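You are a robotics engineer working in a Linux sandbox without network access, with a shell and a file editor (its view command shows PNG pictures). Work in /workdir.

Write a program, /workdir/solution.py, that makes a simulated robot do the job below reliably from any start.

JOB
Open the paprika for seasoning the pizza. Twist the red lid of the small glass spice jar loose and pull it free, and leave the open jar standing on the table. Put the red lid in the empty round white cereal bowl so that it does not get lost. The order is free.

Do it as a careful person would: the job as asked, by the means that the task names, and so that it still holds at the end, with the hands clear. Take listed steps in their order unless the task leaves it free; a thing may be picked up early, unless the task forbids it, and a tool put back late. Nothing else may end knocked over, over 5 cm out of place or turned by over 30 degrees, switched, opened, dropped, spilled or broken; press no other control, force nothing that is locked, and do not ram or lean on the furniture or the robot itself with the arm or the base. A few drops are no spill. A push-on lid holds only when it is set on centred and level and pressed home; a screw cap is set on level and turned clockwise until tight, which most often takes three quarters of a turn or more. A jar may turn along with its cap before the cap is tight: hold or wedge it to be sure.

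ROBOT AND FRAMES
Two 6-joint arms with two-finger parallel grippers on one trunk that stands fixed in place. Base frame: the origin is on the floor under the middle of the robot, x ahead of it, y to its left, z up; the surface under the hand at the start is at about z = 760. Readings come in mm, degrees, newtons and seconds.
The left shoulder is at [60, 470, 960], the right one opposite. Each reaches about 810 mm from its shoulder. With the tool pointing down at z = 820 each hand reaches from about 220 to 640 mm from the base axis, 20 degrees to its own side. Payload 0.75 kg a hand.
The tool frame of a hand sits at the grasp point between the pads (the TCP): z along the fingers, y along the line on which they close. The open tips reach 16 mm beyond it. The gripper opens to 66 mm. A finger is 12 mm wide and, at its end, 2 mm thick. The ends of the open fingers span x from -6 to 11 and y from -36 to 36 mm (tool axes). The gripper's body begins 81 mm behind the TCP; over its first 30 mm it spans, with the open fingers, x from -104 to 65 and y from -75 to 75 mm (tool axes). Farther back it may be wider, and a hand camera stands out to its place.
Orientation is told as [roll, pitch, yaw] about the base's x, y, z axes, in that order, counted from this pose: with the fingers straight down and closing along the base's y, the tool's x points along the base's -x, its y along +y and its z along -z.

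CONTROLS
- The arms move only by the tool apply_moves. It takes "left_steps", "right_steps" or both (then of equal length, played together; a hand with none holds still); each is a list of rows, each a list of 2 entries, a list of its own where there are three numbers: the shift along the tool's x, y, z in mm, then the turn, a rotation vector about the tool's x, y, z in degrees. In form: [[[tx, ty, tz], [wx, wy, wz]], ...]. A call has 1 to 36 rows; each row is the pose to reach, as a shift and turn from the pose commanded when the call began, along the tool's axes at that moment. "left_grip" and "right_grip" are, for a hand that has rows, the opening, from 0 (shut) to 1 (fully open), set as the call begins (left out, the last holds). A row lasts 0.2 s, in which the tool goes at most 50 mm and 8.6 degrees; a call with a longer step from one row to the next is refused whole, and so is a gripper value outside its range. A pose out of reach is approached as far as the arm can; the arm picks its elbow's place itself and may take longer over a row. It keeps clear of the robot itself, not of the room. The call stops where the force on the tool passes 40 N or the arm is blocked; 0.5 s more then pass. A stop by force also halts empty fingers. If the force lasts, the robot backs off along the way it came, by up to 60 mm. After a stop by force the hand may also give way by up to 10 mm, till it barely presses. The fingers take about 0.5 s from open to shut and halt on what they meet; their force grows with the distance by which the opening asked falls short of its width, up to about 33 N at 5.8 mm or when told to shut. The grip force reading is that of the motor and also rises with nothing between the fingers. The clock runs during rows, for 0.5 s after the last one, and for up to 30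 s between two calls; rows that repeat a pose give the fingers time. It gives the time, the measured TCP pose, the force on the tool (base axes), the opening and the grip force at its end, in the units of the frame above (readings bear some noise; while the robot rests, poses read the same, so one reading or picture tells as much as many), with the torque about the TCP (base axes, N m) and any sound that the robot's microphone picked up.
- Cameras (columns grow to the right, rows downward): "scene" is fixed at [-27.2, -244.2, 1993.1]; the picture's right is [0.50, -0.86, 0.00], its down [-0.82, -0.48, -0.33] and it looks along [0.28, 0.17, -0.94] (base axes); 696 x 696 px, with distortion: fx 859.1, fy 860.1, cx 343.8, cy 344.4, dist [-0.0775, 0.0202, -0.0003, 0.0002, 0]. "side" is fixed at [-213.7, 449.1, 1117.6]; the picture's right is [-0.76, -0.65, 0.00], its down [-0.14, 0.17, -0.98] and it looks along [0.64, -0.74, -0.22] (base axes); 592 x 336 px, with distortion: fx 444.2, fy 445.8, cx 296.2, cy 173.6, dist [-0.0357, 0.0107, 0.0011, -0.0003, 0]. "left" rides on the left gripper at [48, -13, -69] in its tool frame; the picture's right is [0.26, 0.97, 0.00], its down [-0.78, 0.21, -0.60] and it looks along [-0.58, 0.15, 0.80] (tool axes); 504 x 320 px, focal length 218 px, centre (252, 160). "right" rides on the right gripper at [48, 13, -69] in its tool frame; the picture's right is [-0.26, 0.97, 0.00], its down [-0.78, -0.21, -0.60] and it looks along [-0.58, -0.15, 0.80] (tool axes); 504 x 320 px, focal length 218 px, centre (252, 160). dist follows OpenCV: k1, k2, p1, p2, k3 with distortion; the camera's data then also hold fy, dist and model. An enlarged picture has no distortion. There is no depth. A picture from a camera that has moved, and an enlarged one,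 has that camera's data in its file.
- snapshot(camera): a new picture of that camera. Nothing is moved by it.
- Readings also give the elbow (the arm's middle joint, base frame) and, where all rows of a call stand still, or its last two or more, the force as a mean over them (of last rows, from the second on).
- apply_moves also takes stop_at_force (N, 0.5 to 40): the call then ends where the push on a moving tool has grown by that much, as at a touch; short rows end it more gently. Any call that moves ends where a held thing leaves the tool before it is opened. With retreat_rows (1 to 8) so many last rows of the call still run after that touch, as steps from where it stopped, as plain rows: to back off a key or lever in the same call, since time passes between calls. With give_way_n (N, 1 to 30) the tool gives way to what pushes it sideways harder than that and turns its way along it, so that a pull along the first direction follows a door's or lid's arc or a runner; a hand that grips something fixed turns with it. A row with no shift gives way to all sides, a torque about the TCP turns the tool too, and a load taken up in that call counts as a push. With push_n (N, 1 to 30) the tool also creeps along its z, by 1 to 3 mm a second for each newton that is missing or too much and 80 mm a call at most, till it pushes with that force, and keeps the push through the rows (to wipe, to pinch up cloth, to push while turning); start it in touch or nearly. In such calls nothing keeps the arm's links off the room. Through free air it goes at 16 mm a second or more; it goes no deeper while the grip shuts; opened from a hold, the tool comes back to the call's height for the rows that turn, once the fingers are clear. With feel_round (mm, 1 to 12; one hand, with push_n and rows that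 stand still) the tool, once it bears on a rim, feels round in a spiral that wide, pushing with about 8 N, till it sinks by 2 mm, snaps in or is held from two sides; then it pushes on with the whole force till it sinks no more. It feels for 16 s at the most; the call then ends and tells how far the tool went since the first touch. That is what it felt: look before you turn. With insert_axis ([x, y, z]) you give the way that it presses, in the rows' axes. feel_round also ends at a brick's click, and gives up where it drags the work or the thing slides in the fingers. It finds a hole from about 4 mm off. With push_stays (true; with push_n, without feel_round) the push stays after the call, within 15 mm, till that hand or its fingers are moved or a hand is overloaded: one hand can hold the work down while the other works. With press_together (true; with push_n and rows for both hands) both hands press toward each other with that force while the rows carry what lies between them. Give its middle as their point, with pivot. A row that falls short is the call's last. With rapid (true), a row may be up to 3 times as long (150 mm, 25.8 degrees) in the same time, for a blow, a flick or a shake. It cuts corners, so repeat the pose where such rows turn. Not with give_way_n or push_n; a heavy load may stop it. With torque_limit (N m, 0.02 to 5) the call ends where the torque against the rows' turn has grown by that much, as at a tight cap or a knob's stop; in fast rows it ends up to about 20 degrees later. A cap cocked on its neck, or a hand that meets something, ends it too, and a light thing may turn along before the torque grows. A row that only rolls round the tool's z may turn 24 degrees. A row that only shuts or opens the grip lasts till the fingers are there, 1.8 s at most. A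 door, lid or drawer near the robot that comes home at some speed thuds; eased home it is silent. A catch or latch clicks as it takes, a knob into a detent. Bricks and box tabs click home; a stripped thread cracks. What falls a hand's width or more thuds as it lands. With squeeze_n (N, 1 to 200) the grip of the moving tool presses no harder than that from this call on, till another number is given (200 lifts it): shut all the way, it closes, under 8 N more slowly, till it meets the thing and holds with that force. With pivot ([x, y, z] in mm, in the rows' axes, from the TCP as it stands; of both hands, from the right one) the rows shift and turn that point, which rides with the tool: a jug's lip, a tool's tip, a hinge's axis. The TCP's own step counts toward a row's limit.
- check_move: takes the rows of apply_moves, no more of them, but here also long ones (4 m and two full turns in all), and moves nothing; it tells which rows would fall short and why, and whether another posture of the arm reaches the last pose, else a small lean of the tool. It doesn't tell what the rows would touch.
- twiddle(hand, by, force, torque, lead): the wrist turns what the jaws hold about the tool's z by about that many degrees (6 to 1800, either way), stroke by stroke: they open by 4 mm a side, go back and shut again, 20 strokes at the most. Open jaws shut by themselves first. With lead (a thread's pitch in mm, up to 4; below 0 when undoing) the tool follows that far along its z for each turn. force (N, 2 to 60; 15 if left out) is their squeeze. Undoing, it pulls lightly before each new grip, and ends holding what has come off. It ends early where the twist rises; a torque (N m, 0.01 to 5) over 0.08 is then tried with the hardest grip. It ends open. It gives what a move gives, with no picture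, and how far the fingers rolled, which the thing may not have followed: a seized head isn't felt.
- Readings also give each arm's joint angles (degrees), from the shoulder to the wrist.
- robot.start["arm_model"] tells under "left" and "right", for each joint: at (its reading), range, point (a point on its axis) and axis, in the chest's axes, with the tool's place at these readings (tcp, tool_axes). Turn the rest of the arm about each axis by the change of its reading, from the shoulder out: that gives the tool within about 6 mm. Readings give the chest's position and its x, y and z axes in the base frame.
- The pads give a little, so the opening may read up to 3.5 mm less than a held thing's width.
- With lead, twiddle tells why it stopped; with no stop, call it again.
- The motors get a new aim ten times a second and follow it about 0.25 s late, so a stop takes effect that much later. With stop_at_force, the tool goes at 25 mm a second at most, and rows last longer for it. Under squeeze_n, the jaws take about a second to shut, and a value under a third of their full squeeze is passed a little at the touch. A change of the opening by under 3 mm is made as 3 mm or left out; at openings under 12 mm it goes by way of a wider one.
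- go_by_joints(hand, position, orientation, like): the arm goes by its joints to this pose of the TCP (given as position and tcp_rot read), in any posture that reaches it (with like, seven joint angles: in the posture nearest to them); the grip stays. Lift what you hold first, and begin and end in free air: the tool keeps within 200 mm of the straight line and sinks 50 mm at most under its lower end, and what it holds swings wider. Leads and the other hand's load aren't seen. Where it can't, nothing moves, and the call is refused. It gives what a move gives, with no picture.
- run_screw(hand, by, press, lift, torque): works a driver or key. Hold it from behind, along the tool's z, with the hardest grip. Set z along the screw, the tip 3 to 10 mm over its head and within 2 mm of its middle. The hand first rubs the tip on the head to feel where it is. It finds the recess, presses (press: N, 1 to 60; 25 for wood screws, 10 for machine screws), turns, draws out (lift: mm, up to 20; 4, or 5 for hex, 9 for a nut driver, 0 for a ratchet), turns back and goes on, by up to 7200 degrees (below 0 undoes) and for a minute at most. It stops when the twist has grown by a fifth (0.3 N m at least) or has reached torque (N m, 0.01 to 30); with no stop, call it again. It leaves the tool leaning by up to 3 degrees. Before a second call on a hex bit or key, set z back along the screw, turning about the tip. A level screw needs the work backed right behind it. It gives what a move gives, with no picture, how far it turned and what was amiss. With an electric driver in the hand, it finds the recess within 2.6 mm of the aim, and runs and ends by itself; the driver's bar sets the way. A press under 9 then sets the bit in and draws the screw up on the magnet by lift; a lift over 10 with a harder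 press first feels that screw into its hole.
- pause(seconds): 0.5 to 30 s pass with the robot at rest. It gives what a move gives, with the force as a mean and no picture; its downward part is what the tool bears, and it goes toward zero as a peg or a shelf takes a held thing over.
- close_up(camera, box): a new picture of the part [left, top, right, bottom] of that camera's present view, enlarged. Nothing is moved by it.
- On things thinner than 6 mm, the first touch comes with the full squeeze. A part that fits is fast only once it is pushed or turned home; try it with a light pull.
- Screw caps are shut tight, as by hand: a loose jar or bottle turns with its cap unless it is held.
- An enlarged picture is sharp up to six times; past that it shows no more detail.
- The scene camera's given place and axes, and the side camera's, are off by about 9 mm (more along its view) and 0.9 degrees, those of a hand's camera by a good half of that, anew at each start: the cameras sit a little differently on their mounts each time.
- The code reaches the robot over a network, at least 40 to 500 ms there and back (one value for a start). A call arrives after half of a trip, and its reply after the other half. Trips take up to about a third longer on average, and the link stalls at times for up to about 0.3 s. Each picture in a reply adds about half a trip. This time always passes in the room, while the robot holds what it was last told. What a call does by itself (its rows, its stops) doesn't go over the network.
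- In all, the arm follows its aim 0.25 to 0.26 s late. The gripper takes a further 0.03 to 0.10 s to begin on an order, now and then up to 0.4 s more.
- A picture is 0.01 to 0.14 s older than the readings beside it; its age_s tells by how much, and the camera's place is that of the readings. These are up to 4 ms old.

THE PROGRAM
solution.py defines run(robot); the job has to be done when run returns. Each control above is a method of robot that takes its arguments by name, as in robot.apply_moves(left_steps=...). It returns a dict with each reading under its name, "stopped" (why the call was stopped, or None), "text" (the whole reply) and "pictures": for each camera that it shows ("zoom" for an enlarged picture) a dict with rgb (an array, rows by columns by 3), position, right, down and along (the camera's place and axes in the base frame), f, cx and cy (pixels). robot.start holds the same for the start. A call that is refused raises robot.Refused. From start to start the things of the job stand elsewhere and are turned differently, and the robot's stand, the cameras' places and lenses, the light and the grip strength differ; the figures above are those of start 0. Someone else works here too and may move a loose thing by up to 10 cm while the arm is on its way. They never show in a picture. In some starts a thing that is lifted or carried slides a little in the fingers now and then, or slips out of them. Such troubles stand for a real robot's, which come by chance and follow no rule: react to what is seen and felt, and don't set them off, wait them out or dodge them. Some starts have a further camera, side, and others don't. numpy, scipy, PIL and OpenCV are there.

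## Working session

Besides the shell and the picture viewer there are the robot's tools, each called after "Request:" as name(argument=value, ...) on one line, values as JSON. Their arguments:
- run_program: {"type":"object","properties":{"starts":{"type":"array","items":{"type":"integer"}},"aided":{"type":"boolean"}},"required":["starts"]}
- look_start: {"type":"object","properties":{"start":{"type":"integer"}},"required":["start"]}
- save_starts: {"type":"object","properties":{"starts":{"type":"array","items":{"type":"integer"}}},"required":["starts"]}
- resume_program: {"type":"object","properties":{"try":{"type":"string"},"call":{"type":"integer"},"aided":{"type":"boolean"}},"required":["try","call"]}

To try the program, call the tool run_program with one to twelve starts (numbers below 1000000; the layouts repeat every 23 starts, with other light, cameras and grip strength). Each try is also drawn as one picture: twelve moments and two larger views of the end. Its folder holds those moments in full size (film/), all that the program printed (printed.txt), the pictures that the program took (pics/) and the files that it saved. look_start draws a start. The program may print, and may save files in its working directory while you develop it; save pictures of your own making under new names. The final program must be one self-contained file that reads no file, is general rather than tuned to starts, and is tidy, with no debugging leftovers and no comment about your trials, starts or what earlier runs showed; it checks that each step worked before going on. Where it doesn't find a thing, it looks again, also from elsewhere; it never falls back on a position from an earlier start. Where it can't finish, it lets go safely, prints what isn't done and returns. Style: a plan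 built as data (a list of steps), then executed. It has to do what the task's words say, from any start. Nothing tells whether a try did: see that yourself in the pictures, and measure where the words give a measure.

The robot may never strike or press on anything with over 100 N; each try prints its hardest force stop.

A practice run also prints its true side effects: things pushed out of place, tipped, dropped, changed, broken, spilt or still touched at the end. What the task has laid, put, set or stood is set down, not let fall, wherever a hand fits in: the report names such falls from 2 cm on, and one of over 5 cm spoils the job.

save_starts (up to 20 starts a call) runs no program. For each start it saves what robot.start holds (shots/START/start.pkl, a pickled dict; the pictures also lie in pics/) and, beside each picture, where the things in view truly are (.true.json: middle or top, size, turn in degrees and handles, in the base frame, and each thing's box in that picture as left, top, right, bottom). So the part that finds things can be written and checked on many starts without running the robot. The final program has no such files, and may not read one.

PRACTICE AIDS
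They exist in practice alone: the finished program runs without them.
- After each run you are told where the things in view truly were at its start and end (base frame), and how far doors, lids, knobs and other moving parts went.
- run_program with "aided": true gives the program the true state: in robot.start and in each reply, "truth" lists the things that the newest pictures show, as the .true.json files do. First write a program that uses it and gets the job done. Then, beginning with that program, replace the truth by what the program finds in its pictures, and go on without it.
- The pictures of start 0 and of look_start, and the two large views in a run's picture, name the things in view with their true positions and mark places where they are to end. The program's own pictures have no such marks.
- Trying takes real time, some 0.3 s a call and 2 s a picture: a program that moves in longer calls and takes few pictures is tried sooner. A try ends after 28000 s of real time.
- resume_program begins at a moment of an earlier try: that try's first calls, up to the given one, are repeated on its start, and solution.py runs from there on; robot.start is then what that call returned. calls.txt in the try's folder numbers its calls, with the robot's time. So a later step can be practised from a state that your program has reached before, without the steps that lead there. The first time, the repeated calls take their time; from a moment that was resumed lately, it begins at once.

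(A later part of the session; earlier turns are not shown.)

```bash
cd /workdir; cat src/b_vision.py
```

```text
# ---------------------------------------------------------------- vision

Shape = namedtuple("Shape", "name body colour inner outer")
Fit = namedtuple("Fit", "centre quality")

LID = Shape("lid", lathe((19.4, -9), (19.4, 7), (18, 9)), "red", 15, 27)
BOWL = Shape("bowl", lathe((75, 0)), "white", 69, 81)
CELL = 3
SEARCH_AREA = grid((300, CELL), (500, CELL), (0, 1))[:, :, 0] + [450, -30, 0]


class View:
    """A picture with its camera's geometry and colour masks."""

    def __init__(self, picture, shift=0.0, twist=np.eye(3)):
        self.eye = np.array(picture["position"], float) + shift
        self.axes = np.array([picture[key] for key in ("right", "down", "along")], float) @ twist.T
        self.focal = np.array([picture["f"], picture.get("fy", picture["f"])])
        self.centre = np.array([picture["cx"], picture["cy"]])
        self.lens = list(picture.get("dist", (0, 0)))[:2]
        self.rgb = cv2.GaussianBlur(picture["rgb"].astype(np.float32), (0, 0), 0.8)
        self.size = np.array(self.rgb.shape[1::-1])
        red, green, blue = self.rgb.transpose(2, 0, 1)
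        light = self.rgb.max(2)
        tint = 1 - self.rgb.min(2) / np.maximum(light, 1)
        hue = (green - blue) / np.maximum(red - self.rgb.min(2), 1)
        warm = (red == light) & (red > 45)
        self.masks = {"red": warm & (tint > 0.3) & (abs(hue) < 0.2),
                      "wood": warm & (tint > 0.55) & (hue > 0.2) & (hue < 0.55),
                      "white": (tint < 0.35) & (light > 135)}

    def project(self, points):
        local = (points - self.eye) @ self.axes.T
        flat = local[..., :2] / np.maximum(local[..., 2:], 1e-3)
        square = np.minimum((flat * flat).sum(-1, keepdims=True), 2)
        return flat * (1 + self.lens[0] * square + self.lens[1] * square ** 2) * self.focal + self.centre

    def scale(self, point):
        """Pixels to the millimetre at a point."""
        return self.focal[0] / np.linalg.norm(point - self.eye)

    def inside(self, pixels, border=1):
        return ((pixels > border) & (pixels < self.size - border)).all(-1)

    def pick(self, image, pixels):
        index = np.clip(pixels, 0, self.size - 1).astype(int)
        return image[index[..., 1], index[..., 0]]

    def shows(self, mask, pixels):
        return self.pick(mask, pixels) & self.inside(pixels)

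    def edges(self, pixels, normals, reach):
        """Where the colour changes along each normal, and by how much."""
        steps = np.arange(-reach, reach + 0.01, 0.25)
        at = (pixels[:, None] + normals[:, None] * steps[:, None] - 0.5).astype(np.float32)
        colour = cv2.remap(self.rgb, at[..., 0], at[..., 1], cv2.INTER_LINEAR, borderMode=cv2.BORDER_REPLICATE)
        first = colour[:, :4].mean(1, keepdims=True)
        change = colour[:, -4:].mean(1, keepdims=True) - first
        contrast = np.linalg.norm(change, axis=2)
        share = ((colour - first) * change).sum(2) / np.maximum(contrast, 1) ** 2
        last = len(steps) - 1 - (share < 0.5)[:, ::-1].argmax(1)
        return pixels + normals * (steps[last] + 0.125)[:, None], contrast[:, 0]


def unit(vectors):
    return vectors / np.maximum(np.linalg.norm(vectors, axis=-1, keepdims=True), 1e-9)


def fingertip_edges():
    """Points along three edges of each open fingertip, in the tool frame."""
    outer, front, back = np.array([[8.5, 34.4, 16], [8.5, 32.4, 16], [-1.1, 32.4, 16]])
    front_run, back_run = np.array([[0.21, 0.41, -1], [-0.344, 0.09, -1]])
    runs = [np.linspace(outer + 20 * front_run, outer + 2 * front_run, 10),
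            np.linspace(0.8 * front + 0.2 * back, 0.2 * front + 0.8 * back, 10),
            np.linspace(back + 2 * back_run, back + 24 * back_run, 10)]
    return np.array([run * [1, side, 1] for side in (-1, 1) for run in runs])


def fit_mount(view, tcp, axes):
    """A hand camera's true seat, from its own fingertips: quality, shift and twist in the tool frame."""
    points = fingertip_edges() @ axes.T + tcp
    along = view.project(points[:, -1]) - view.project(points[:, 0])
    normals = np.repeat(unit(along[:, ::-1] * [1, -1] * np.repeat([1, -1], 3)[:, None]), 10, 0)
    points = points.reshape(-1, 3)
    light = np.log(view.rgb[..., 0] + 20)
    shifts = grid((15, 1), (11, 1), (15, 1.5)).reshape(-1, 3) @ axes.T
    pixels = view.project(points - shifts[:, None])
    step = view.pick(light, pixels + 2 * normals) - view.pick(light, pixels - 2 * normals)
    seat = np.append(shifts[np.minimum(step, 0.8).mean(1).argmax()], np.zeros(3))

    def place(x):
        return view.project((points - view.eye - x[:3]) @ spin(x[3:]) + view.eye)

    for reach in (5, 3.5):
        found = view.edges(place(seat), normals, reach)[0]
        result = least_squares(lambda x: np.append(((found - place(x)) * normals).sum(1), x[3:]),
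                               seat, loss="soft_l1", f_scale=0.4)
        seat = result.x
    return np.mean(abs(result.fun[:-3]) < 0.8), axes.T @ seat[:3], axes.T @ seat[3:]


def outline(view, body, count):
    """Evenly spaced points on a convex body's silhouette, and their outward normals in the picture."""
    pixels = view.project(body)
    order = cv2.convexHull(pixels.astype(np.float32), returnPoints=False)[:, 0]
    order = np.append(order, order[0])
    along = np.append(0, np.cumsum(np.linalg.norm(np.diff(pixels[order], axis=0), axis=1)))
    at = np.linspace(0, along[-1], count, endpoint=False)
    points = np.stack([np.interp(at, along, column) for column in body[order].T], 1)
    pixels = view.project(points)
    return points, unit((np.roll(pixels, -1, 0) - np.roll(pixels, 1, 0))[:, ::-1] * [1, -1])


def rim_evidence(inner_hit, outer_hit, inner_colour, outer_colour):
    """From 0 to 1: the right colour inside an outline, and something else outside it."""
    contrast = np.linalg.norm(inner_colour - outer_colour, axis=-1)
    return inner_hit * np.where(outer_hit, np.minimum(contrast / 70, 1), 1)


def spot(view, shape, height):
    """The place on the table where a round shape at this height shows best."""
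    pixels = view.project(SEARCH_AREA + UP * height)
    colour, hit = view.pick(view.rgb, pixels), view.shows(view.masks[shape.colour], pixels)

    def beside(image, offset):
        return np.roll(image, -np.round(offset[:2] / CELL).astype(int), (0, 1))

    rim = fill = 0.0
    for way in RING[::2]:
        inner, outer = way * shape.inner, way * shape.outer
        rim = rim + rim_evidence(beside(hit, inner), beside(hit, outer), beside(colour, inner), beside(colour, outer))
        fill = fill + beside(hit, 0.6 * inner)
    score = np.minimum(rim, fill) / len(RING[::2])
    best = np.unravel_index(cv2.GaussianBlur(score, (0, 0), 0.6).argmax(), score.shape)
    return Fit(SEARCH_AREA[best] + UP * height, score[best])


def fit_shape(view, shape, near, span):
    """Fit a shape's silhouette within span of a place; the quality is the share of it that is seen."""
    mask = view.masks[shape.colour]
    ahead = unit(near - view.eye)
    if not view.inside(view.project(near), -view.size[1] / 4):
        return Fit(near, 0.0)
    across = unit(np.cross(view.axes[1], ahead))
    probe = max(2.5, 0.05 * shape.outer * view.scale(near))
    step = max(0.7 * probe / view.scale(near), span / 18)
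    depth_step = min(step * np.linalg.norm(near - view.eye) / shape.outer, span / 2)
    shifts = grid((span, step), (span, step), (span, depth_step)).reshape(-1, 3)
    shifts = shifts @ [across, np.cross(ahead, across), ahead]
    points, normals = outline(view, shape.body + near, 32)
    pixels = view.project(points + shifts[:, None])
    inner, outer = pixels - probe * normals, pixels + probe * normals
    score = rim_evidence(view.shows(mask, inner), view.pick(mask, outer),
                         view.pick(view.rgb, inner), view.pick(view.rgb, outer)).mean(1)
    pose = np.append(near + shifts[score.argmax()], [0, 0])
    for reach in (2.4 * probe, 1.6 * probe, 3.5):
        tilt = spin([*pose[3:], 0])
        points, normals = outline(view, shape.body @ tilt.T + pose[:3], 48)
        local = (points - pose[:3]) @ tilt
        found, contrast = view.edges(view.project(points), normals, reach)
        use = (contrast > 15) & view.inside(found, 3) & view.pick(mask, found - 3 * normals)

        def misfit(x):
            error = found - view.project(local @ spin([*x[3:], 0]).T + x[:3])
            return np.concatenate([(error * normals).sum(1) * use, (x[:3] - near) / (2 * span), x[3:] / 6])

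        result = least_squares(misfit, pose, loss="cauchy", f_scale=0.7)
        pose = result.x
    plausible = np.linalg.norm(pose[:3] - near) < 1.8 * span + 5 and np.linalg.norm(pose[3:]) < 25
    return Fit(pose[:3], plausible * np.mean((abs(result.fun[:-5]) < 1.2) & use))


class Surroundings:
    """The room around the lid: whatever no view sees bare table behind is taken to be solid."""

    STEP = 7

    def __init__(self, lid, sightings):
        """Each sighting is a view and the lid's place in it; the views are aligned on the lid."""
        voxels = grid((280, self.STEP), (280, self.STEP), (77, self.STEP)) + [*lid[:2], TABLE + 87]
        solid = np.ones(voxels.shape[:3], bool)
        for view, seen_at in sightings:
            width = 2 * max(1, round(5 * view.scale(seen_at))) + 1
            brush = cv2.getStructuringElement(cv2.MORPH_ELLIPSE, (width, width))
            bare = cv2.erode(view.masks["wood"].astype(np.uint8), brush) > 0
            solid &= ~view.shows(bare, view.project(voxels + seen_at - lid))
        solid &= (np.linalg.norm((voxels - lid)[..., :2], axis=-1) > 42) & (voxels[..., 2] < TABLE + 100)
        solid = np.maximum.accumulate(solid[..., ::-1], axis=2)[..., ::-1]
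        self.corner = voxels[0, 0, 0]
        self.room = distance_transform_edt(~solid) * self.STEP

    def clearance(self, points):
        index = np.clip(np.round((points - self.corner) / self.STEP), 0, np.array(self.room.shape) - 1)
        return self.room[tuple(index.astype(int).T)].min()
```

```bash
cd /workdir; cat src/c_planning.py; cat dev/t6.py; cat dev/data.py
```

```text
# ---------------------------------------------------------------- planning

Stroke = namedtuple("Stroke", "cost lean start span")
Tactic = namedtuple("Tactic", "cost grasp_heading shift work_heading stroke")

HOLDER_HEADINGS = range(-160, 51, 10)
JAR_FOOT = lathe((22, -30), (22, 0))


def strokes_at(lid):
    """The strokes that the right arm can make on a lid there, cheapest first.

    A stroke that draws the wrist in makes the soft shoulder sag, so it costs more.
    """
    outward = bearing("right", lid)
    strokes = []
    for lean in (38, 45):
        reachable = {heading for heading in range(0, 171, 10)
                     if posture("right", lid + 10 * UP, tool(heading, lean), 1)}
        for start, span in itertools.product(reachable, (60, 50, 40)):
            if reachable.issuperset(range(start, start + span + 1, 10)):
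                cost = (60 - span) + max(0, outward - start - 5) + (lean - 38) / 2
                strokes.append(Stroke(cost, lean, start, span))
    return sorted(strokes)


def holding_room(surroundings, grasp, heading, approach=((0, 0),)):
    """The left hand's clearance when it holds the jar there; approach lists (back, up) offsets."""
    axes = tool(heading, HOLDER_LEAN)
    poses = [grasp - back * axes[:, 2] + up * UP for back, up in approach]
    if not all(posture("left", tcp, axes, -1) for tcp in poses):
        return -1
    hand = HAND @ axes.T
    low = hand[hand[:, 2] < 90]
    return surroundings.clearance(np.vstack([JAR_FOOT + grasp] + [low + tcp for tcp in poses]))


def choose_tactic(surroundings, lid, nearest_x):
    """How to grasp the jar, where to stand it for the twisting, and with which stroke."""
    def crowding(room):
        return math.inf if room < 7 else 4 * max(0, 24 - room)

    grasp = lid - GRASP_BELOW_LID * UP
    approach = ((0, 0), (30, 15), (60, 46), (130, 51), (130, 110))
    grasps = [(crowding(holding_room(surroundings, grasp, heading, approach)), heading)
              for heading in HOLDER_HEADINGS]
    grasps = [option for option in grasps if option[0] < math.inf]
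    tactics = []
    for shift in grid((140, 20), (140, 20), (0, 1)).reshape(-1, 3):
        strokes = strokes_at(lid + shift) if lid[0] + shift[0] >= nearest_x else []
        for heading in HOLDER_HEADINGS:
            stroke = next((s for s in strokes if 120 <= s.start - heading <= 240 - s.span), None)
            if stroke is None:
                continue
            base = stroke.cost + crowding(holding_room(surroundings, grasp + shift, heading))
            for cost, first in grasps if base < math.inf else []:
                effort = 0.3 * (np.linalg.norm(shift) + abs(heading - first))
                tactics.append(Tactic(base + cost + effort + 25 * (effort > 0), first, shift, heading, stroke))
    for tactic in sorted(tactics, key=lambda t: t.cost):
        first, last = tactic.grasp_heading, tactic.work_heading
        room = [holding_room(surroundings, grasp + share * tactic.shift, first + share * (last - first))
                for share in np.linspace(0, 1, 7)]
        if min(room) >= min(room[0], room[-1], 14):
            return tactic
    raise Trouble("there is no room to hold the jar")


def vantage(side, point, swing, distance):
    """A pose from which a hand's camera looks down at a point, as steeply as the arm allows."""
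    for lean, share in itertools.product((15, 25, 35, 45), (1, 0.5, 0)):
        axes = tool(bearing(side, point) + share * swing, lean)
        if posture(side, point - distance * axes[:, 2], axes, 1):
            return point - distance * axes[:, 2], axes
    return None


def steep_axes(side, point, room):
    """Nearly upright tool axes that reach a point; room tells the clearance of the hand's points."""
    options = []
    for lean, swing in itertools.product((8, 14, 20, 28, 36), range(-90, 91, 15)):
        axes = tool(bearing(side, point) + swing, lean)
        if posture(side, point, axes, 1) and posture(side, point + 130 * UP, axes, 1):
            cost = lean + abs(swing) / 8 + 2 * max(0, 35 - room(HAND @ axes.T + point))
            options.append((cost, axes))
    require(options, f"the place is out of the {side} hand's reach")
    return min(options, key=lambda option: option[0])[1]


for f in 'a_geometry b_vision c_planning'.split(): exec(open(f'/workdir/src/{f}.py').read())
exec(open('/workdir/dev/data.py').read())
def true_sur(th):
    s=Surroundings.__new__(Surroundings); lid=th['lid']; V=grid((280,7),(280,7),(77,7))+[*lid[:2],847]; solid=np.zeros(V.shape[:3],bool); S=th['salt shaker']
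    for c,r,z in((S,27,853),(th['small bowl'],82,860),(S+[216,-52,0],100,800)): solid|=(np.linalg.norm((V-c)[...,:2],axis=-1)<r)&(V[...,2]<z)
    solid|=(np.linalg.norm((V-S-[214,-255,0])[...,:2],axis=-1,ord=3.5)<112)&(V[...,2]<860)
    s.corner=V[0,0,0]; s.room=distance_transform_edt(~solid)*7; return s
if __name__=='__main__':
  for s in range(23):
    th=things(s); t=time.time(); sur=true_sur(th); J=th['lid']
    try:
        T=choose_tactic(sur,J,min(J[0],th['small bowl'][0])-15); g=J-51*UP
        print(s,J[:2],f'cost {T.cost:.0f} h0 {T.grasp_heading} shift {T.shift[:2]} h1 {T.work_heading} lean {T.stroke.lean} start {T.stroke.start} span {T.stroke.span} out {bearing("right",J+T.shift):.0f} room {holding_room(sur,g,T.grasp_heading):.0f} {holding_room(sur,g+T.shift,T.work_heading):.0f} t {time.time()-t:.1f}')
    except Trouble as e: print(s,e)
import pickle,glob,sys,time,json
import numpy as np
from scipy.spatial.transform import Rotation
DOWN=np.diag([-1.,1.,-1.]); np.set_printoptions(precision=1,suppress=True,linewidth=200)
def things(s):
    th={}
    for f in glob.glob(f'/workdir/shots/{s}/pics/*.true.json'):
        for t in json.load(open(f))['things']: th[t['name']]=np.array(t['centre'])
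    return th
def snaps(run):
    out=[]
    for n,k,r in pickle.load(open(run+'/log.pkl','rb')):
        if 'left_position' in r: last=r
        if n=='snapshot':
            h=k['camera']; pose=None
            if h in('left','right'): pose=(np.array(last[h+'_position']),Rotation.from_euler('xyz',last[h+'_tcp_rot'],degrees=True).as_matrix()@DOWN)
            out.append((h,r['pictures'][h],pose))
    return out
SURVEY=[3,6,10,15,22,17,8,18,14,16,0,13]
```

```bash
cd /workdir; cat dev/core1.py; cat dev/e6.py
```

```text
import math, pickle
import cv2
import numpy as np
from scipy.ndimage import map_coordinates
from scipy.optimize import least_squares
from scipy.spatial.transform import Rotation

UP=np.array([0,0,1.]); DOWN=np.diag([-1.,1.,-1.])
def turn(axis,d): return Rotation.from_euler(axis,d,degrees=True).as_matrix()
def tool(heading,lean=0.): return turn('z',heading)@turn('y',-lean)@DOWN
def rotvec(R): return Rotation.from_matrix(R).as_rotvec(degrees=True)
SH={'left':np.array([60,470,960.]),'right':np.array([60,-470,960.])}
M={'left':-1,'right':1}
L1,L2,L3,OFF=305.9,300.,199.7,11.23
T=np.array([[0,0,1.],[0,1,0],[-1,0,0]])
def ik(h,p,R):
    w=np.array(p)-R[:,2]*L3-SH[h]; r=math.hypot(w[0],w[1]); d=np.linalg.norm(w)
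    if d>L1+L2-0.5: return None
    a=math.degrees(math.atan2(w[1],w[0]))
    up=math.degrees(math.atan2(w[2],r)+math.acos((L1*L1+d*d-L2*L2)/(2*L1*d)))
    bend=180-math.degrees(math.acos((L1*L1+L2*L2-d*d)/(2*L1*L2)))
    A=(turn('z',a)@turn('y',bend-up)).T@R@T.T
    q5,q6,q7=Rotation.from_matrix(A).as_euler('XYX',degrees=True)
    if abs(q5)>110: q5,q6,q7=q5-math.copysign(180,q5),-q6,q7-math.copysign(180,q7)
    m=M[h]
    return np.array([m*a,90-up-OFF,0,bend+OFF,m*q5,q6,m*q7])

import math
import cv2
import numpy as np
from scipy.ndimage import map_coordinates
from scipy.optimize import least_squares
from scipy.spatial.transform import Rotation

UP = np.array([0.0, 0.0, 1.0])
ANGLES = np.linspace(0, 2 * np.pi, 48, endpoint=False)
RING = np.stack([np.cos(ANGLES), np.sin(ANGLES), 0 * ANGLES], 1)


def lathe(*profile):
    return np.vstack([RING * radius + UP * height for radius, height in profile])


def spin(vector):
    return Rotation.from_rotvec(vector, degrees=True).as_matrix()


LID = lathe((19.4, -9), (19.4, 7), (18, 9))


class View:
    def __init__(self, picture, shift=0.0, twist=np.eye(3)):
        self.eye = np.array(picture["position"], float) + shift
        self.axes = np.array([picture[k] for k in ("right", "down", "along")], float) @ twist.T
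        self.focal = np.array([picture["f"], picture.get("fy", picture["f"])])
        self.centre = np.array([picture["cx"], picture["cy"]])
        self.lens = list(picture.get("dist", (0, 0)))[:2]
        self.rgb = cv2.GaussianBlur(picture["rgb"].astype(np.float32), (0, 0), 0.8)
        self.size = np.array(self.rgb.shape[1::-1])
        r, g, b = self.rgb.transpose(2, 0, 1)
        chroma = r - np.minimum(g, b)
        self.hue = (g - b) / np.maximum(chroma, 1)
        self.sat = chroma / np.maximum(r, 1)
        self.red = (abs(self.hue) < 0.2) & (self.sat > 0.3) & (r > 45)

    def bulge(self, u):
        r2 = np.minimum((u * u).sum(-1, keepdims=True), 2)
        return 1 + self.lens[0] * r2 + self.lens[1] * r2 * r2

    def project(self, points):
        q = (points - self.eye) @ self.axes.T
        u = q[..., :2] / np.maximum(q[..., 2:], 1.0)
        return u * self.bulge(u) * self.focal + self.centre

    def ray(self, pixels):
        u = seen = (np.asarray(pixels, float) - self.centre) / self.focal
        for _ in range(4):
            u = seen / self.bulge(u)
        return u @ self.axes[:2] + self.axes[2]

    def inside(self, pixels, border=1):
        return ((pixels > border) & (pixels < self.size - border)).all(-1)

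    def pick(self, image, pixels):
        index = np.clip(pixels, 0, self.size - 1).astype(int)
        return image[index[..., 1], index[..., 0]]

    def edges(self, pixels, normals, reach):
        steps = np.arange(-reach, reach + 0.01, 0.25)
        at = (pixels[:, None] + normals[:, None] * steps[:, None] - 0.5).astype(np.float32)
        colour = cv2.remap(self.rgb, at[..., 0], at[..., 1], cv2.INTER_LINEAR, borderMode=cv2.BORDER_REPLICATE)
        inner = colour[:, :4].mean(1, keepdims=True)
        change = colour[:, -4:].mean(1, keepdims=True) - inner
        contrast = np.linalg.norm(change, axis=2)
        share = ((colour - inner) * change).sum(2) / np.maximum(contrast, 1) ** 2
        last = len(steps) - 1 - (share < 0.5)[:, ::-1].argmax(1)
        return pixels + normals * (steps[last] + 0.125)[:, None], contrast[:, 0]


def outline(view, body, count=48):
    pixels = view.project(body)
    order = cv2.convexHull(pixels.astype(np.float32), returnPoints=False)[:, 0]
    order = np.append(order, order[0])
    along = np.append(0, np.cumsum(np.linalg.norm(np.diff(pixels[order], axis=0), axis=1)))
    at = np.linspace(0, along[-1], count, endpoint=False)
    points = np.stack([np.interp(at, along, column) for column in body[order].T], 1)
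    pixels = view.project(points)
    normals = (np.roll(pixels, -1, 0) - np.roll(pixels, 1, 0))[:, ::-1] * [1, -1]
    return points, normals / np.maximum(np.linalg.norm(normals, axis=1, keepdims=True), 1e-6)


def grid(*spans):
    return np.stack(np.meshgrid(*[np.arange(-s, s + 1e-6, step) for s, step in spans]), -1).reshape(-1, len(spans))


def fingertip_edges():
    outer, front, back = np.array([[8.5, 34.4, 16], [8.5, 32.4, 16], [-1.1, 32.4, 16]])
    front_run, back_run = np.array([[0.21, 0.41, -1], [-0.344, 0.09, -1]])
    runs = [np.linspace(outer + 20 * front_run, outer + 2 * front_run, 10),
            np.linspace(0.8 * front + 0.2 * back, 0.2 * front + 0.8 * back, 10),
            np.linspace(back + 2 * back_run, back + 24 * back_run, 10)]
    return np.array([run * [1, side, 1] for side in (-1, 1) for run in runs])


def calibrate(view, tcp, axes):
    points = fingertip_edges() @ axes.T + tcp
    along = view.project(points[:, -1]) - view.project(points[:, 0])
    normals = along[:, ::-1] * [1, -1] * np.repeat([1, -1], 3)[:, None]
    normals = np.repeat(normals / np.linalg.norm(normals, axis=1, keepdims=True), 10, 0)
    points = points.reshape(-1, 3)
    light = np.log(view.rgb[..., 0] + 20)
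    shifts = grid((15, 1), (11, 1), (15, 1.5)) @ axes.T
    pixels = view.project(points - shifts[:, None])
    step = view.pick(light, pixels + 2 * normals) - view.pick(light, pixels - 2 * normals)
    x = np.append(shifts[np.minimum(step, 0.8).mean(1).argmax()], np.zeros(3))

    def place(x):
        return view.project((points - view.eye - x[:3]) @ spin(x[3:]) + view.eye)

    for reach in (5, 3.5):
        found = view.edges(place(x), normals, reach)[0]
        fit = least_squares(lambda x: np.append(((found - place(x)) * normals).sum(1), x[3:]),
                            x, loss="soft_l1", f_scale=0.4)
        x = fit.x
    return axes.T @ x[:3], axes.T @ x[3:], np.mean(abs(fit.fun[:-3]) < 0.8)


def fit_lid(view, near, span, lie=np.eye(3)):
    body = LID @ lie.T
    points, normals = outline(view, body + near, 32)
    distance = np.linalg.norm(near - view.eye)
    ahead = (near - view.eye) / distance
    across = np.cross(view.axes[1], ahead)
    across /= np.linalg.norm(across)
    step = max(1.8 * distance / view.focal[0], span / 20)
    shifts = grid((span, step), (span, step), (span, span / 3)) @ [across, np.cross(ahead, across), ahead]
    pixels = view.project(points + shifts[:, None])
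    inner, outer = pixels - 2.5 * normals, pixels + 2.5 * normals
    contrast = np.linalg.norm(view.pick(view.rgb, inner) - view.pick(view.rgb, outer), axis=2)
    edge = np.where(view.pick(view.red, outer), 0.7 * np.minimum(contrast / 50, 1), 1)
    score = (view.pick(view.red, inner) * edge * view.inside(outer)).mean(1)
    x = np.append(near + shifts[score.argmax()], [0, 0])
    for reach in (6, 4, 3.5):
        tilt = spin([*x[3:], 0])
        points, normals = outline(view, body @ tilt.T + x[:3])
        local = (points - x[:3]) @ tilt
        found, contrast = view.edges(view.project(points), normals, reach)
        use = (contrast > 15) & view.inside(found, 3) & view.pick(view.red, found - 3 * normals)

        def misfit(x):
            pixels = view.project(local @ spin([*x[3:], 0]).T + x[:3])
            return np.concatenate([((found - pixels) * normals).sum(1) * use, (x[:3] - near) / (2 * span), x[3:] / 6])

        fit = least_squares(misfit, x, loss="cauchy", f_scale=0.7)
        x = fit.x
    return x[:3], x[3:], np.mean((abs(fit.fun[:-5]) < 1.2) & use), score.max()

np.set_printoptions(precision=1,suppress=True)
LOG=[]
class Bot:
    def __init__(s,robot):
        s.r=robot; s.last=robot.start; s.n=0; s.cmd={h:s.pose(h) for h in SH}; s.cal={}
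        LOG.append(('start',{},robot.start))
    def pose(s,h):
        return np.array(s.last[h+'_position']), turn('xyz',s.last[h+'_tcp_rot'])@DOWN
    def call(s,name,**k):
        r=getattr(s.r,name)(**k); s.n+=1
        if 'left_position' in r: s.last=r
        LOG.append((name,k,r)); return r
    def show(s,h,tag):
        r=s.last; p1,R1=s.pose(h); p,R=s.cmd[h]
        print(s.n,h[0],tag,'at',p1,'err',np.round(p1-p,1),np.round(rotvec(R1@R.T),1),'F',r[h+'_ft_force'],'M',r[h+'_moment'],'gap',r[h+'_finger_gap'],r['stopped'] or '',r.get('sound',''))
    def go(s,h,p,R,v=25,w=6,grip=None,hold=2,tag='go',**k):
        p=np.array(p,float); p0,R0=s.cmd[h]; d=R0.T@(p-p0); rv=rotvec(R0.T@R)
        n=max(1,math.ceil(np.linalg.norm(d)/v),math.ceil(np.linalg.norm(rv)/w))
        rows=[[(d*i/n).tolist(),(rv*i/n).tolist()] for i in range(1,n+1)]
        k[h+'_steps']=rows+rows[-1:]*hold
        if grip is not None: k[h+'_grip']=grip
        r=s.call('apply_moves',**k); s.cmd[h]=(p,R); s.show(h,tag)
        if r['stopped']: s.cmd[h]=s.pose(h)
        return r
    def joints(s,h,p,R):
        q=ik(h,p,R); r=s.call('go_by_joints',hand=h,position=list(map(float,p)),orientation=Rotation.from_matrix(R@DOWN).as_euler('xyz',degrees=True).tolist(),like=q.tolist())
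        s.cmd[h]=(np.array(p,float),R); s.show(h,'joints'); print('   q',q.round(),r[h+'_joint angles']); return r
    def grip(s,h,g,**k): return s.go(h,*s.cmd[h],grip=g,hold=4,tag='grip',**k)
    def look(s,h):
        s.call('pause',seconds=.5)
        pic=s.call('snapshot',camera=h)['pictures'][h]; p,R=s.pose(h)
        if h not in s.cal:
            s.cal[h]=calibrate(View(pic),p,R); print('cal',h,s.cal[h])
        return View(pic,R@s.cal[h][0],spin(R@s.cal[h][1]))
    def lid(s,h,near,span=15):
        f=fit_lid(s.look(h),near,span); print('   lid',h,f[0].round(1),f[1].round(1),round(f[2],2),round(f[3],2),'tcp',s.pose(h)[0]); return f[0]
    def bias(s,h): return s.cmd[h][0]-s.pose(h)[0]
    def zoom(s,cam,pt,half):
        v=View(s.r.start['pictures'][cam]); u=v.project(np.array(pt,float)); hw=half*v.focal[0]/((pt-v.eye)@v.axes[2]); W,H=v.size
        return s.call('close_up',camera=cam,box=[max(0,int(u[0]-hw)),max(0,int(u[1]-hw)),min(W,int(u[0]+hw)),min(H,int(u[1]+hw))])
def truth(r,name):
    for t in r['truth']:
        if t['name']==name: return t
def dump(): pickle.dump(LOG,open('log.pkl','wb'))
def tr(b):
    r=b.call('snapshot',camera='side'); print('   TRUE',[(t['name'],t['centre'],t['yaw'],t['tilt']) for t in r['truth'] if t['name'] in('lid','spice jar')])
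def both(b,poses):
    k={}; n=1
    for h,(p,R) in poses.items():
        p0,R0=b.cmd[h]; n=max(n,math.ceil(np.linalg.norm(np.array(p)-p0)/30),math.ceil(np.linalg.norm(rotvec(R0.T@R))/7))
    for h,(p,R) in poses.items():
        p=np.array(p,float); p0,R0=b.cmd[h]; d=R0.T@(p-p0); rv=rotvec(R0.T@R)
        rows=[[(d*i/n).tolist(),(rv*i/n).tolist()] for i in range(1,n+1)]
        k[h+'_steps']=rows+rows[-1:]*3; b.cmd[h]=(p,R)
    r=b.call('apply_moves',**k)
    for h in poses:
        b.show(h,'both')
        if r['stopped']: b.cmd[h]=b.pose(h)
def run(robot):
    b=Bot(robot)
    J=np.array([t for p in [robot.start] for t in p['truth'] if t['name']=='lid'][0]['centre'])
    def snap(*cs):
        for c in cs:
            if c in robot.start['pictures']: b.call('snapshot',camera=c)
    def view(h,T,dh,lean,D):
        az=math.degrees(math.atan2(*(T-SH[h])[1::-1])); R=tool(az+dh,lean); return T-R[:,2]*D,R
    home={'left':([290,360,1010],tool(-45,10)),'right':([290,-380,1010],tool(45,10))}
    try:
        both(b,home); snap('scene','side','left','right')
        T=J+[0,50,0]
        both(b,{'left':view('left',T,-35,15,170)}); snap('left')
        both(b,{'left':view('left',J+[-60,30,0],40,15,170)}); snap('left')
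        both(b,{'left':home['left']})
        both(b,{'right':view('right',J+[-30,-70,0],0,25,190)}); snap('right','scene')
    finally:
        dump()
```

```bash
cd /workdir; ls runs/004_start1/pics | head -30; ls runs/008_start1/pics | tail; ls runs/006_start1/pics | head -30; cat dev/mont.py; cat dev/e4.py; cat dev/e5.py
```

```text
000_left.json
000_left.png
000_right.json
000_right.png
000_scene.json
000_scene.png
000_side.json
000_side.png
006_zoom.json
006_zoom.png
010_zoom.json
010_zoom.png
015_left.json
015_left.png
016_zoom.json
016_zoom.png
019_left.json
019_left.png
020_zoom.json
020_zoom.png
024_left.json
024_left.png
025_zoom.json
025_zoom.png
028_left.json
028_left.png
030_zoom.json
030_zoom.png
033_left.json
033_left.png
109_side.json
109_side.png
111_side.json
111_side.png
114_side.json
114_side.png
115_right.json
115_right.png
117_side.json
117_side.png
000_left.json
000_left.png
000_right.json
000_right.png
000_scene.json
000_scene.png
000_side.json
000_side.png
005_left.json
005_left.png
007_right.json
007_right.png
011_left.json
011_left.png
014_left.json
014_left.png
020_left.json
020_left.png
023_side.json
023_side.png
026_right.json
026_right.png
030_right.json
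030_right.png
033_right.json
033_right.png
036_zoom.json
036_zoom.png
040_side.json
040_side.png
import sys
from PIL import Image
out=sys.argv[1]; cols=int(sys.argv[2]); fs=sys.argv[3:]
ims=[Image.open(f).convert('RGB') for f in fs]
w=max(i.width for i in ims); h=max(i.height for i in ims)
W=Image.new('RGB',(w*cols,h*((len(ims)+cols-1)//cols)))
for i,im in enumerate(ims): W.paste(im,((i%cols)*w,(i//cols)*h))
W.save(out)
def run(robot):
    b=Bot(robot)
    J=np.array(truth(robot.start,'lid')['centre'])
    try:
        b.go('right',[380,-250,1000],tool(60))
        b.go('left',[380,250,1000],tool(-40))
        b.look('left'); b.look('right')
        Rh=tool(-68,65); z=Rh[:,2]
        b.joints('left',J-z*70+[0,0,60],Rh)
        L=b.lid('left',J,30)
        b.go('left',L-z*60+[0,0,-5],Rh); L=b.lid('left',L)
        G=L+[0,0,-52]
        b.go('left',G-z*55,Rh); 
        b.go('left',G-z*25+b.bias('left'),Rh,v=12); 
        b.go('left',G-z*3+b.bias('left'),Rh,v=12); b.look('left')
        b.grip('left',0); tr(b)
        Rt=tool(60,40); z=Rt[:,2]
        b.go('right',J-z*70+[0,0,40],Rt); L=b.lid('right',J,30)
        b.go('right',L-z*30+[0,0,10],Rt); L=b.lid('right',L)
        for k in range(9):
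            Rt=tool(60,40); z=Rt[:,2]
            b.go('right',L-z*15+[0,0,5]+b.bias('right'),Rt,v=10); L=b.lid('right',L,8)
            b.go('right',L-z*5+b.bias('right'),Rt,v=10)
            print('grasp call',b.n)
            if k==0: b.zoom('side',J,110)
            b.grip('right',0)
            bias=b.bias('right')
            Rt=tool(115,40)
            b.go('right',L-Rt[:,2]*5+bias,Rt,w=4,tag='twist'); b.show('left','hold'); tr(b)
            if k==0: b.zoom('side',J,110)
            b.grip('right',1)
            b.go('right',L-Rt[:,2]*25+[0,0,35],Rt,tag='up',hold=0)
            Rt=tool(60,40); z=Rt[:,2]
            b.go('right',L-z*35+[0,0,35],Rt,tag='back',hold=0)
            b.go('right',L-z*25+[0,0,10]+bias,Rt,v=10); tr(b)
        b.zoom('side',J,110)
    finally:
        dump()
def run(robot):
    b=Bot(robot)
    p,R=b.pose('right')
    def rise(dz,n):
        rows=[[(R.T@[0,0,dz*i/n]).tolist(),[0,0,0]] for i in range(1,n+1)]
        b.call('apply_moves',right_steps=rows+rows[-1:]*2); b.show('right',f'rise {dz}'); b.show('left','hold'); tr(b)
    try:
        b.show('right','start'); b.show('left','start')
        for k in range(5): rise(8,4)
        b.call('snapshot',camera='right')
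        b.zoom('side',np.array([340,48,850.]),110) if 'side' in robot.start['pictures'] else 0
        rise(-40,8)
    finally:
        dump()
```

View /workdir/start0/pics/000_scene.png

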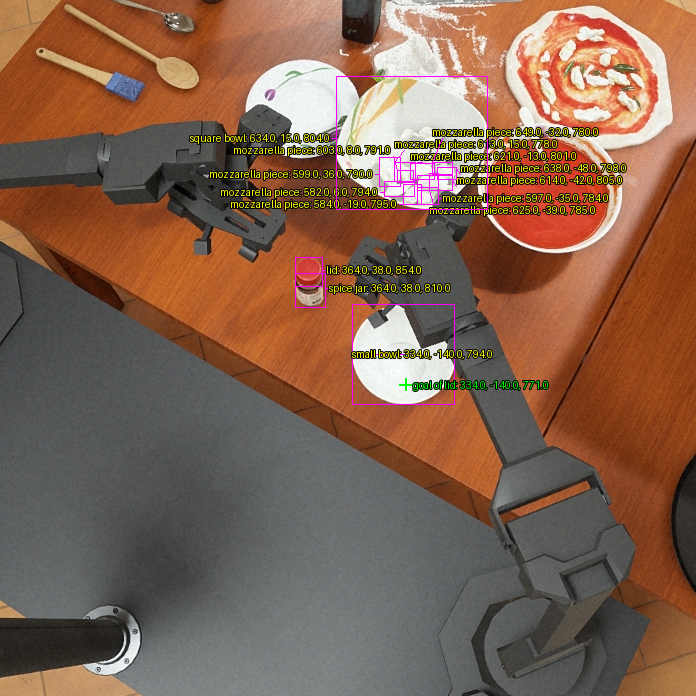

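```bash
cd /workdir; python3 dev/mont.py /tmp/m0.png 3 runs/004_start1/pics/006_zoom.png runs/006_start1/pics/036_zoom.png runs/008_start1/pics/115_right.png; python3 -c "
from PIL import Image; print(Image.open('/tmp/m0.png').size)"
```

```text
(1776, 335)
```

View /tmp/m0.png

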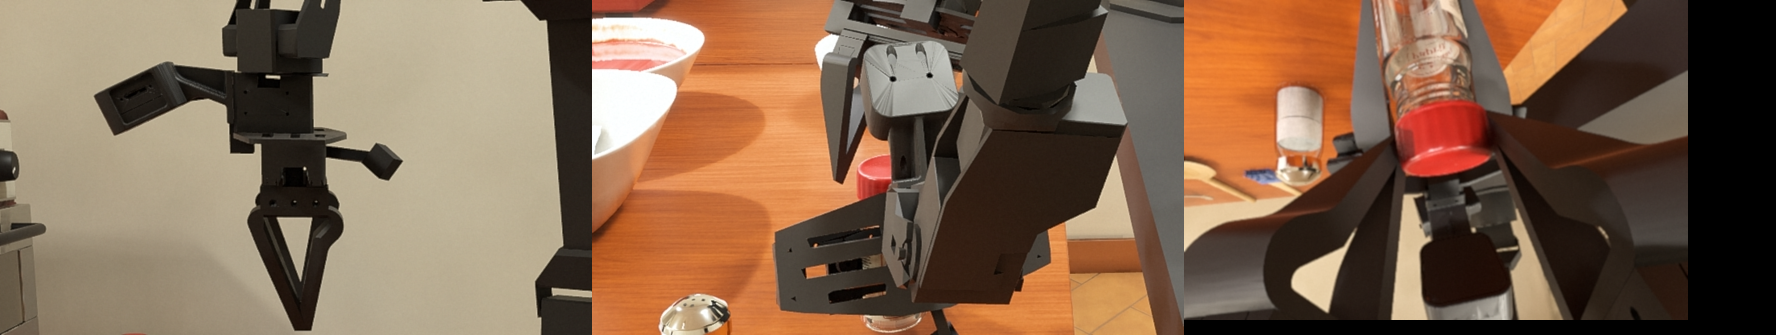

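```bash
cd /workdir; python3 -c "
from PIL import Image
ims=[Image.open(f'runs/006_start1/pics/{n}_left.png').convert('RGB') for n in ('011','014','020')]
W=Image.new('RGB',(1500,640))
for i,im in enumerate(ims):
    W.paste(im.crop((100,0,350,320)).resize((500,640),Image.LANCZOS),(i*500,0))
W.save('/tmp/m0.png')"; cat shots/1/pics/000_scene.true.json | python3 -c "
import json,sys
d=json.load(sys.stdin)
for t in d['things']:
    if 'mozz' not in t['name']: print(t)"
```

```text
{'name': 'spice jar', 'centre': [338.0, 48.0, 810.0], 'size': [43.0, 43.0, 100.0], 'yaw': -137.0, 'tilt': 0, 'foot_top_z': [760.0, 860.0], 'box': [340, 229, 375, 274]}
{'name': 'lid', 'centre': [338.0, 48.0, 854.0], 'size': [39.0, 39.0, 18.0], 'yaw': -137.0, 'tilt': 0, 'foot_top_z': [845.0, 863.0], 'box': [341, 208, 375, 244]}
{'name': 'small bowl', 'centre': [388.0, -327.0, 794.0], 'size': [150.0, 148.0, 68.0], 'yaw': 1.0, 'tilt': 0, 'foot_top_z': [760.0, 828.0], 'box': [405, 478, 545, 614]}
{'name': 'salt shaker', 'centre': [420.0, 170.0, 804.0], 'size': [42.0, 42.0, 88.0], 'yaw': -90.0, 'tilt': 0, 'foot_top_z': [760.0, 848.0], 'box': [383, 121, 416, 179]}
{'name': 'square bowl', 'centre': [634.0, -85.0, 804.0], 'size': [216.0, 216.0, 88.0], 'yaw': -90.0, 'tilt': 0, 'foot_top_z': [760.0, 848.0], 'box': [534, 200, 701, 377]}
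```

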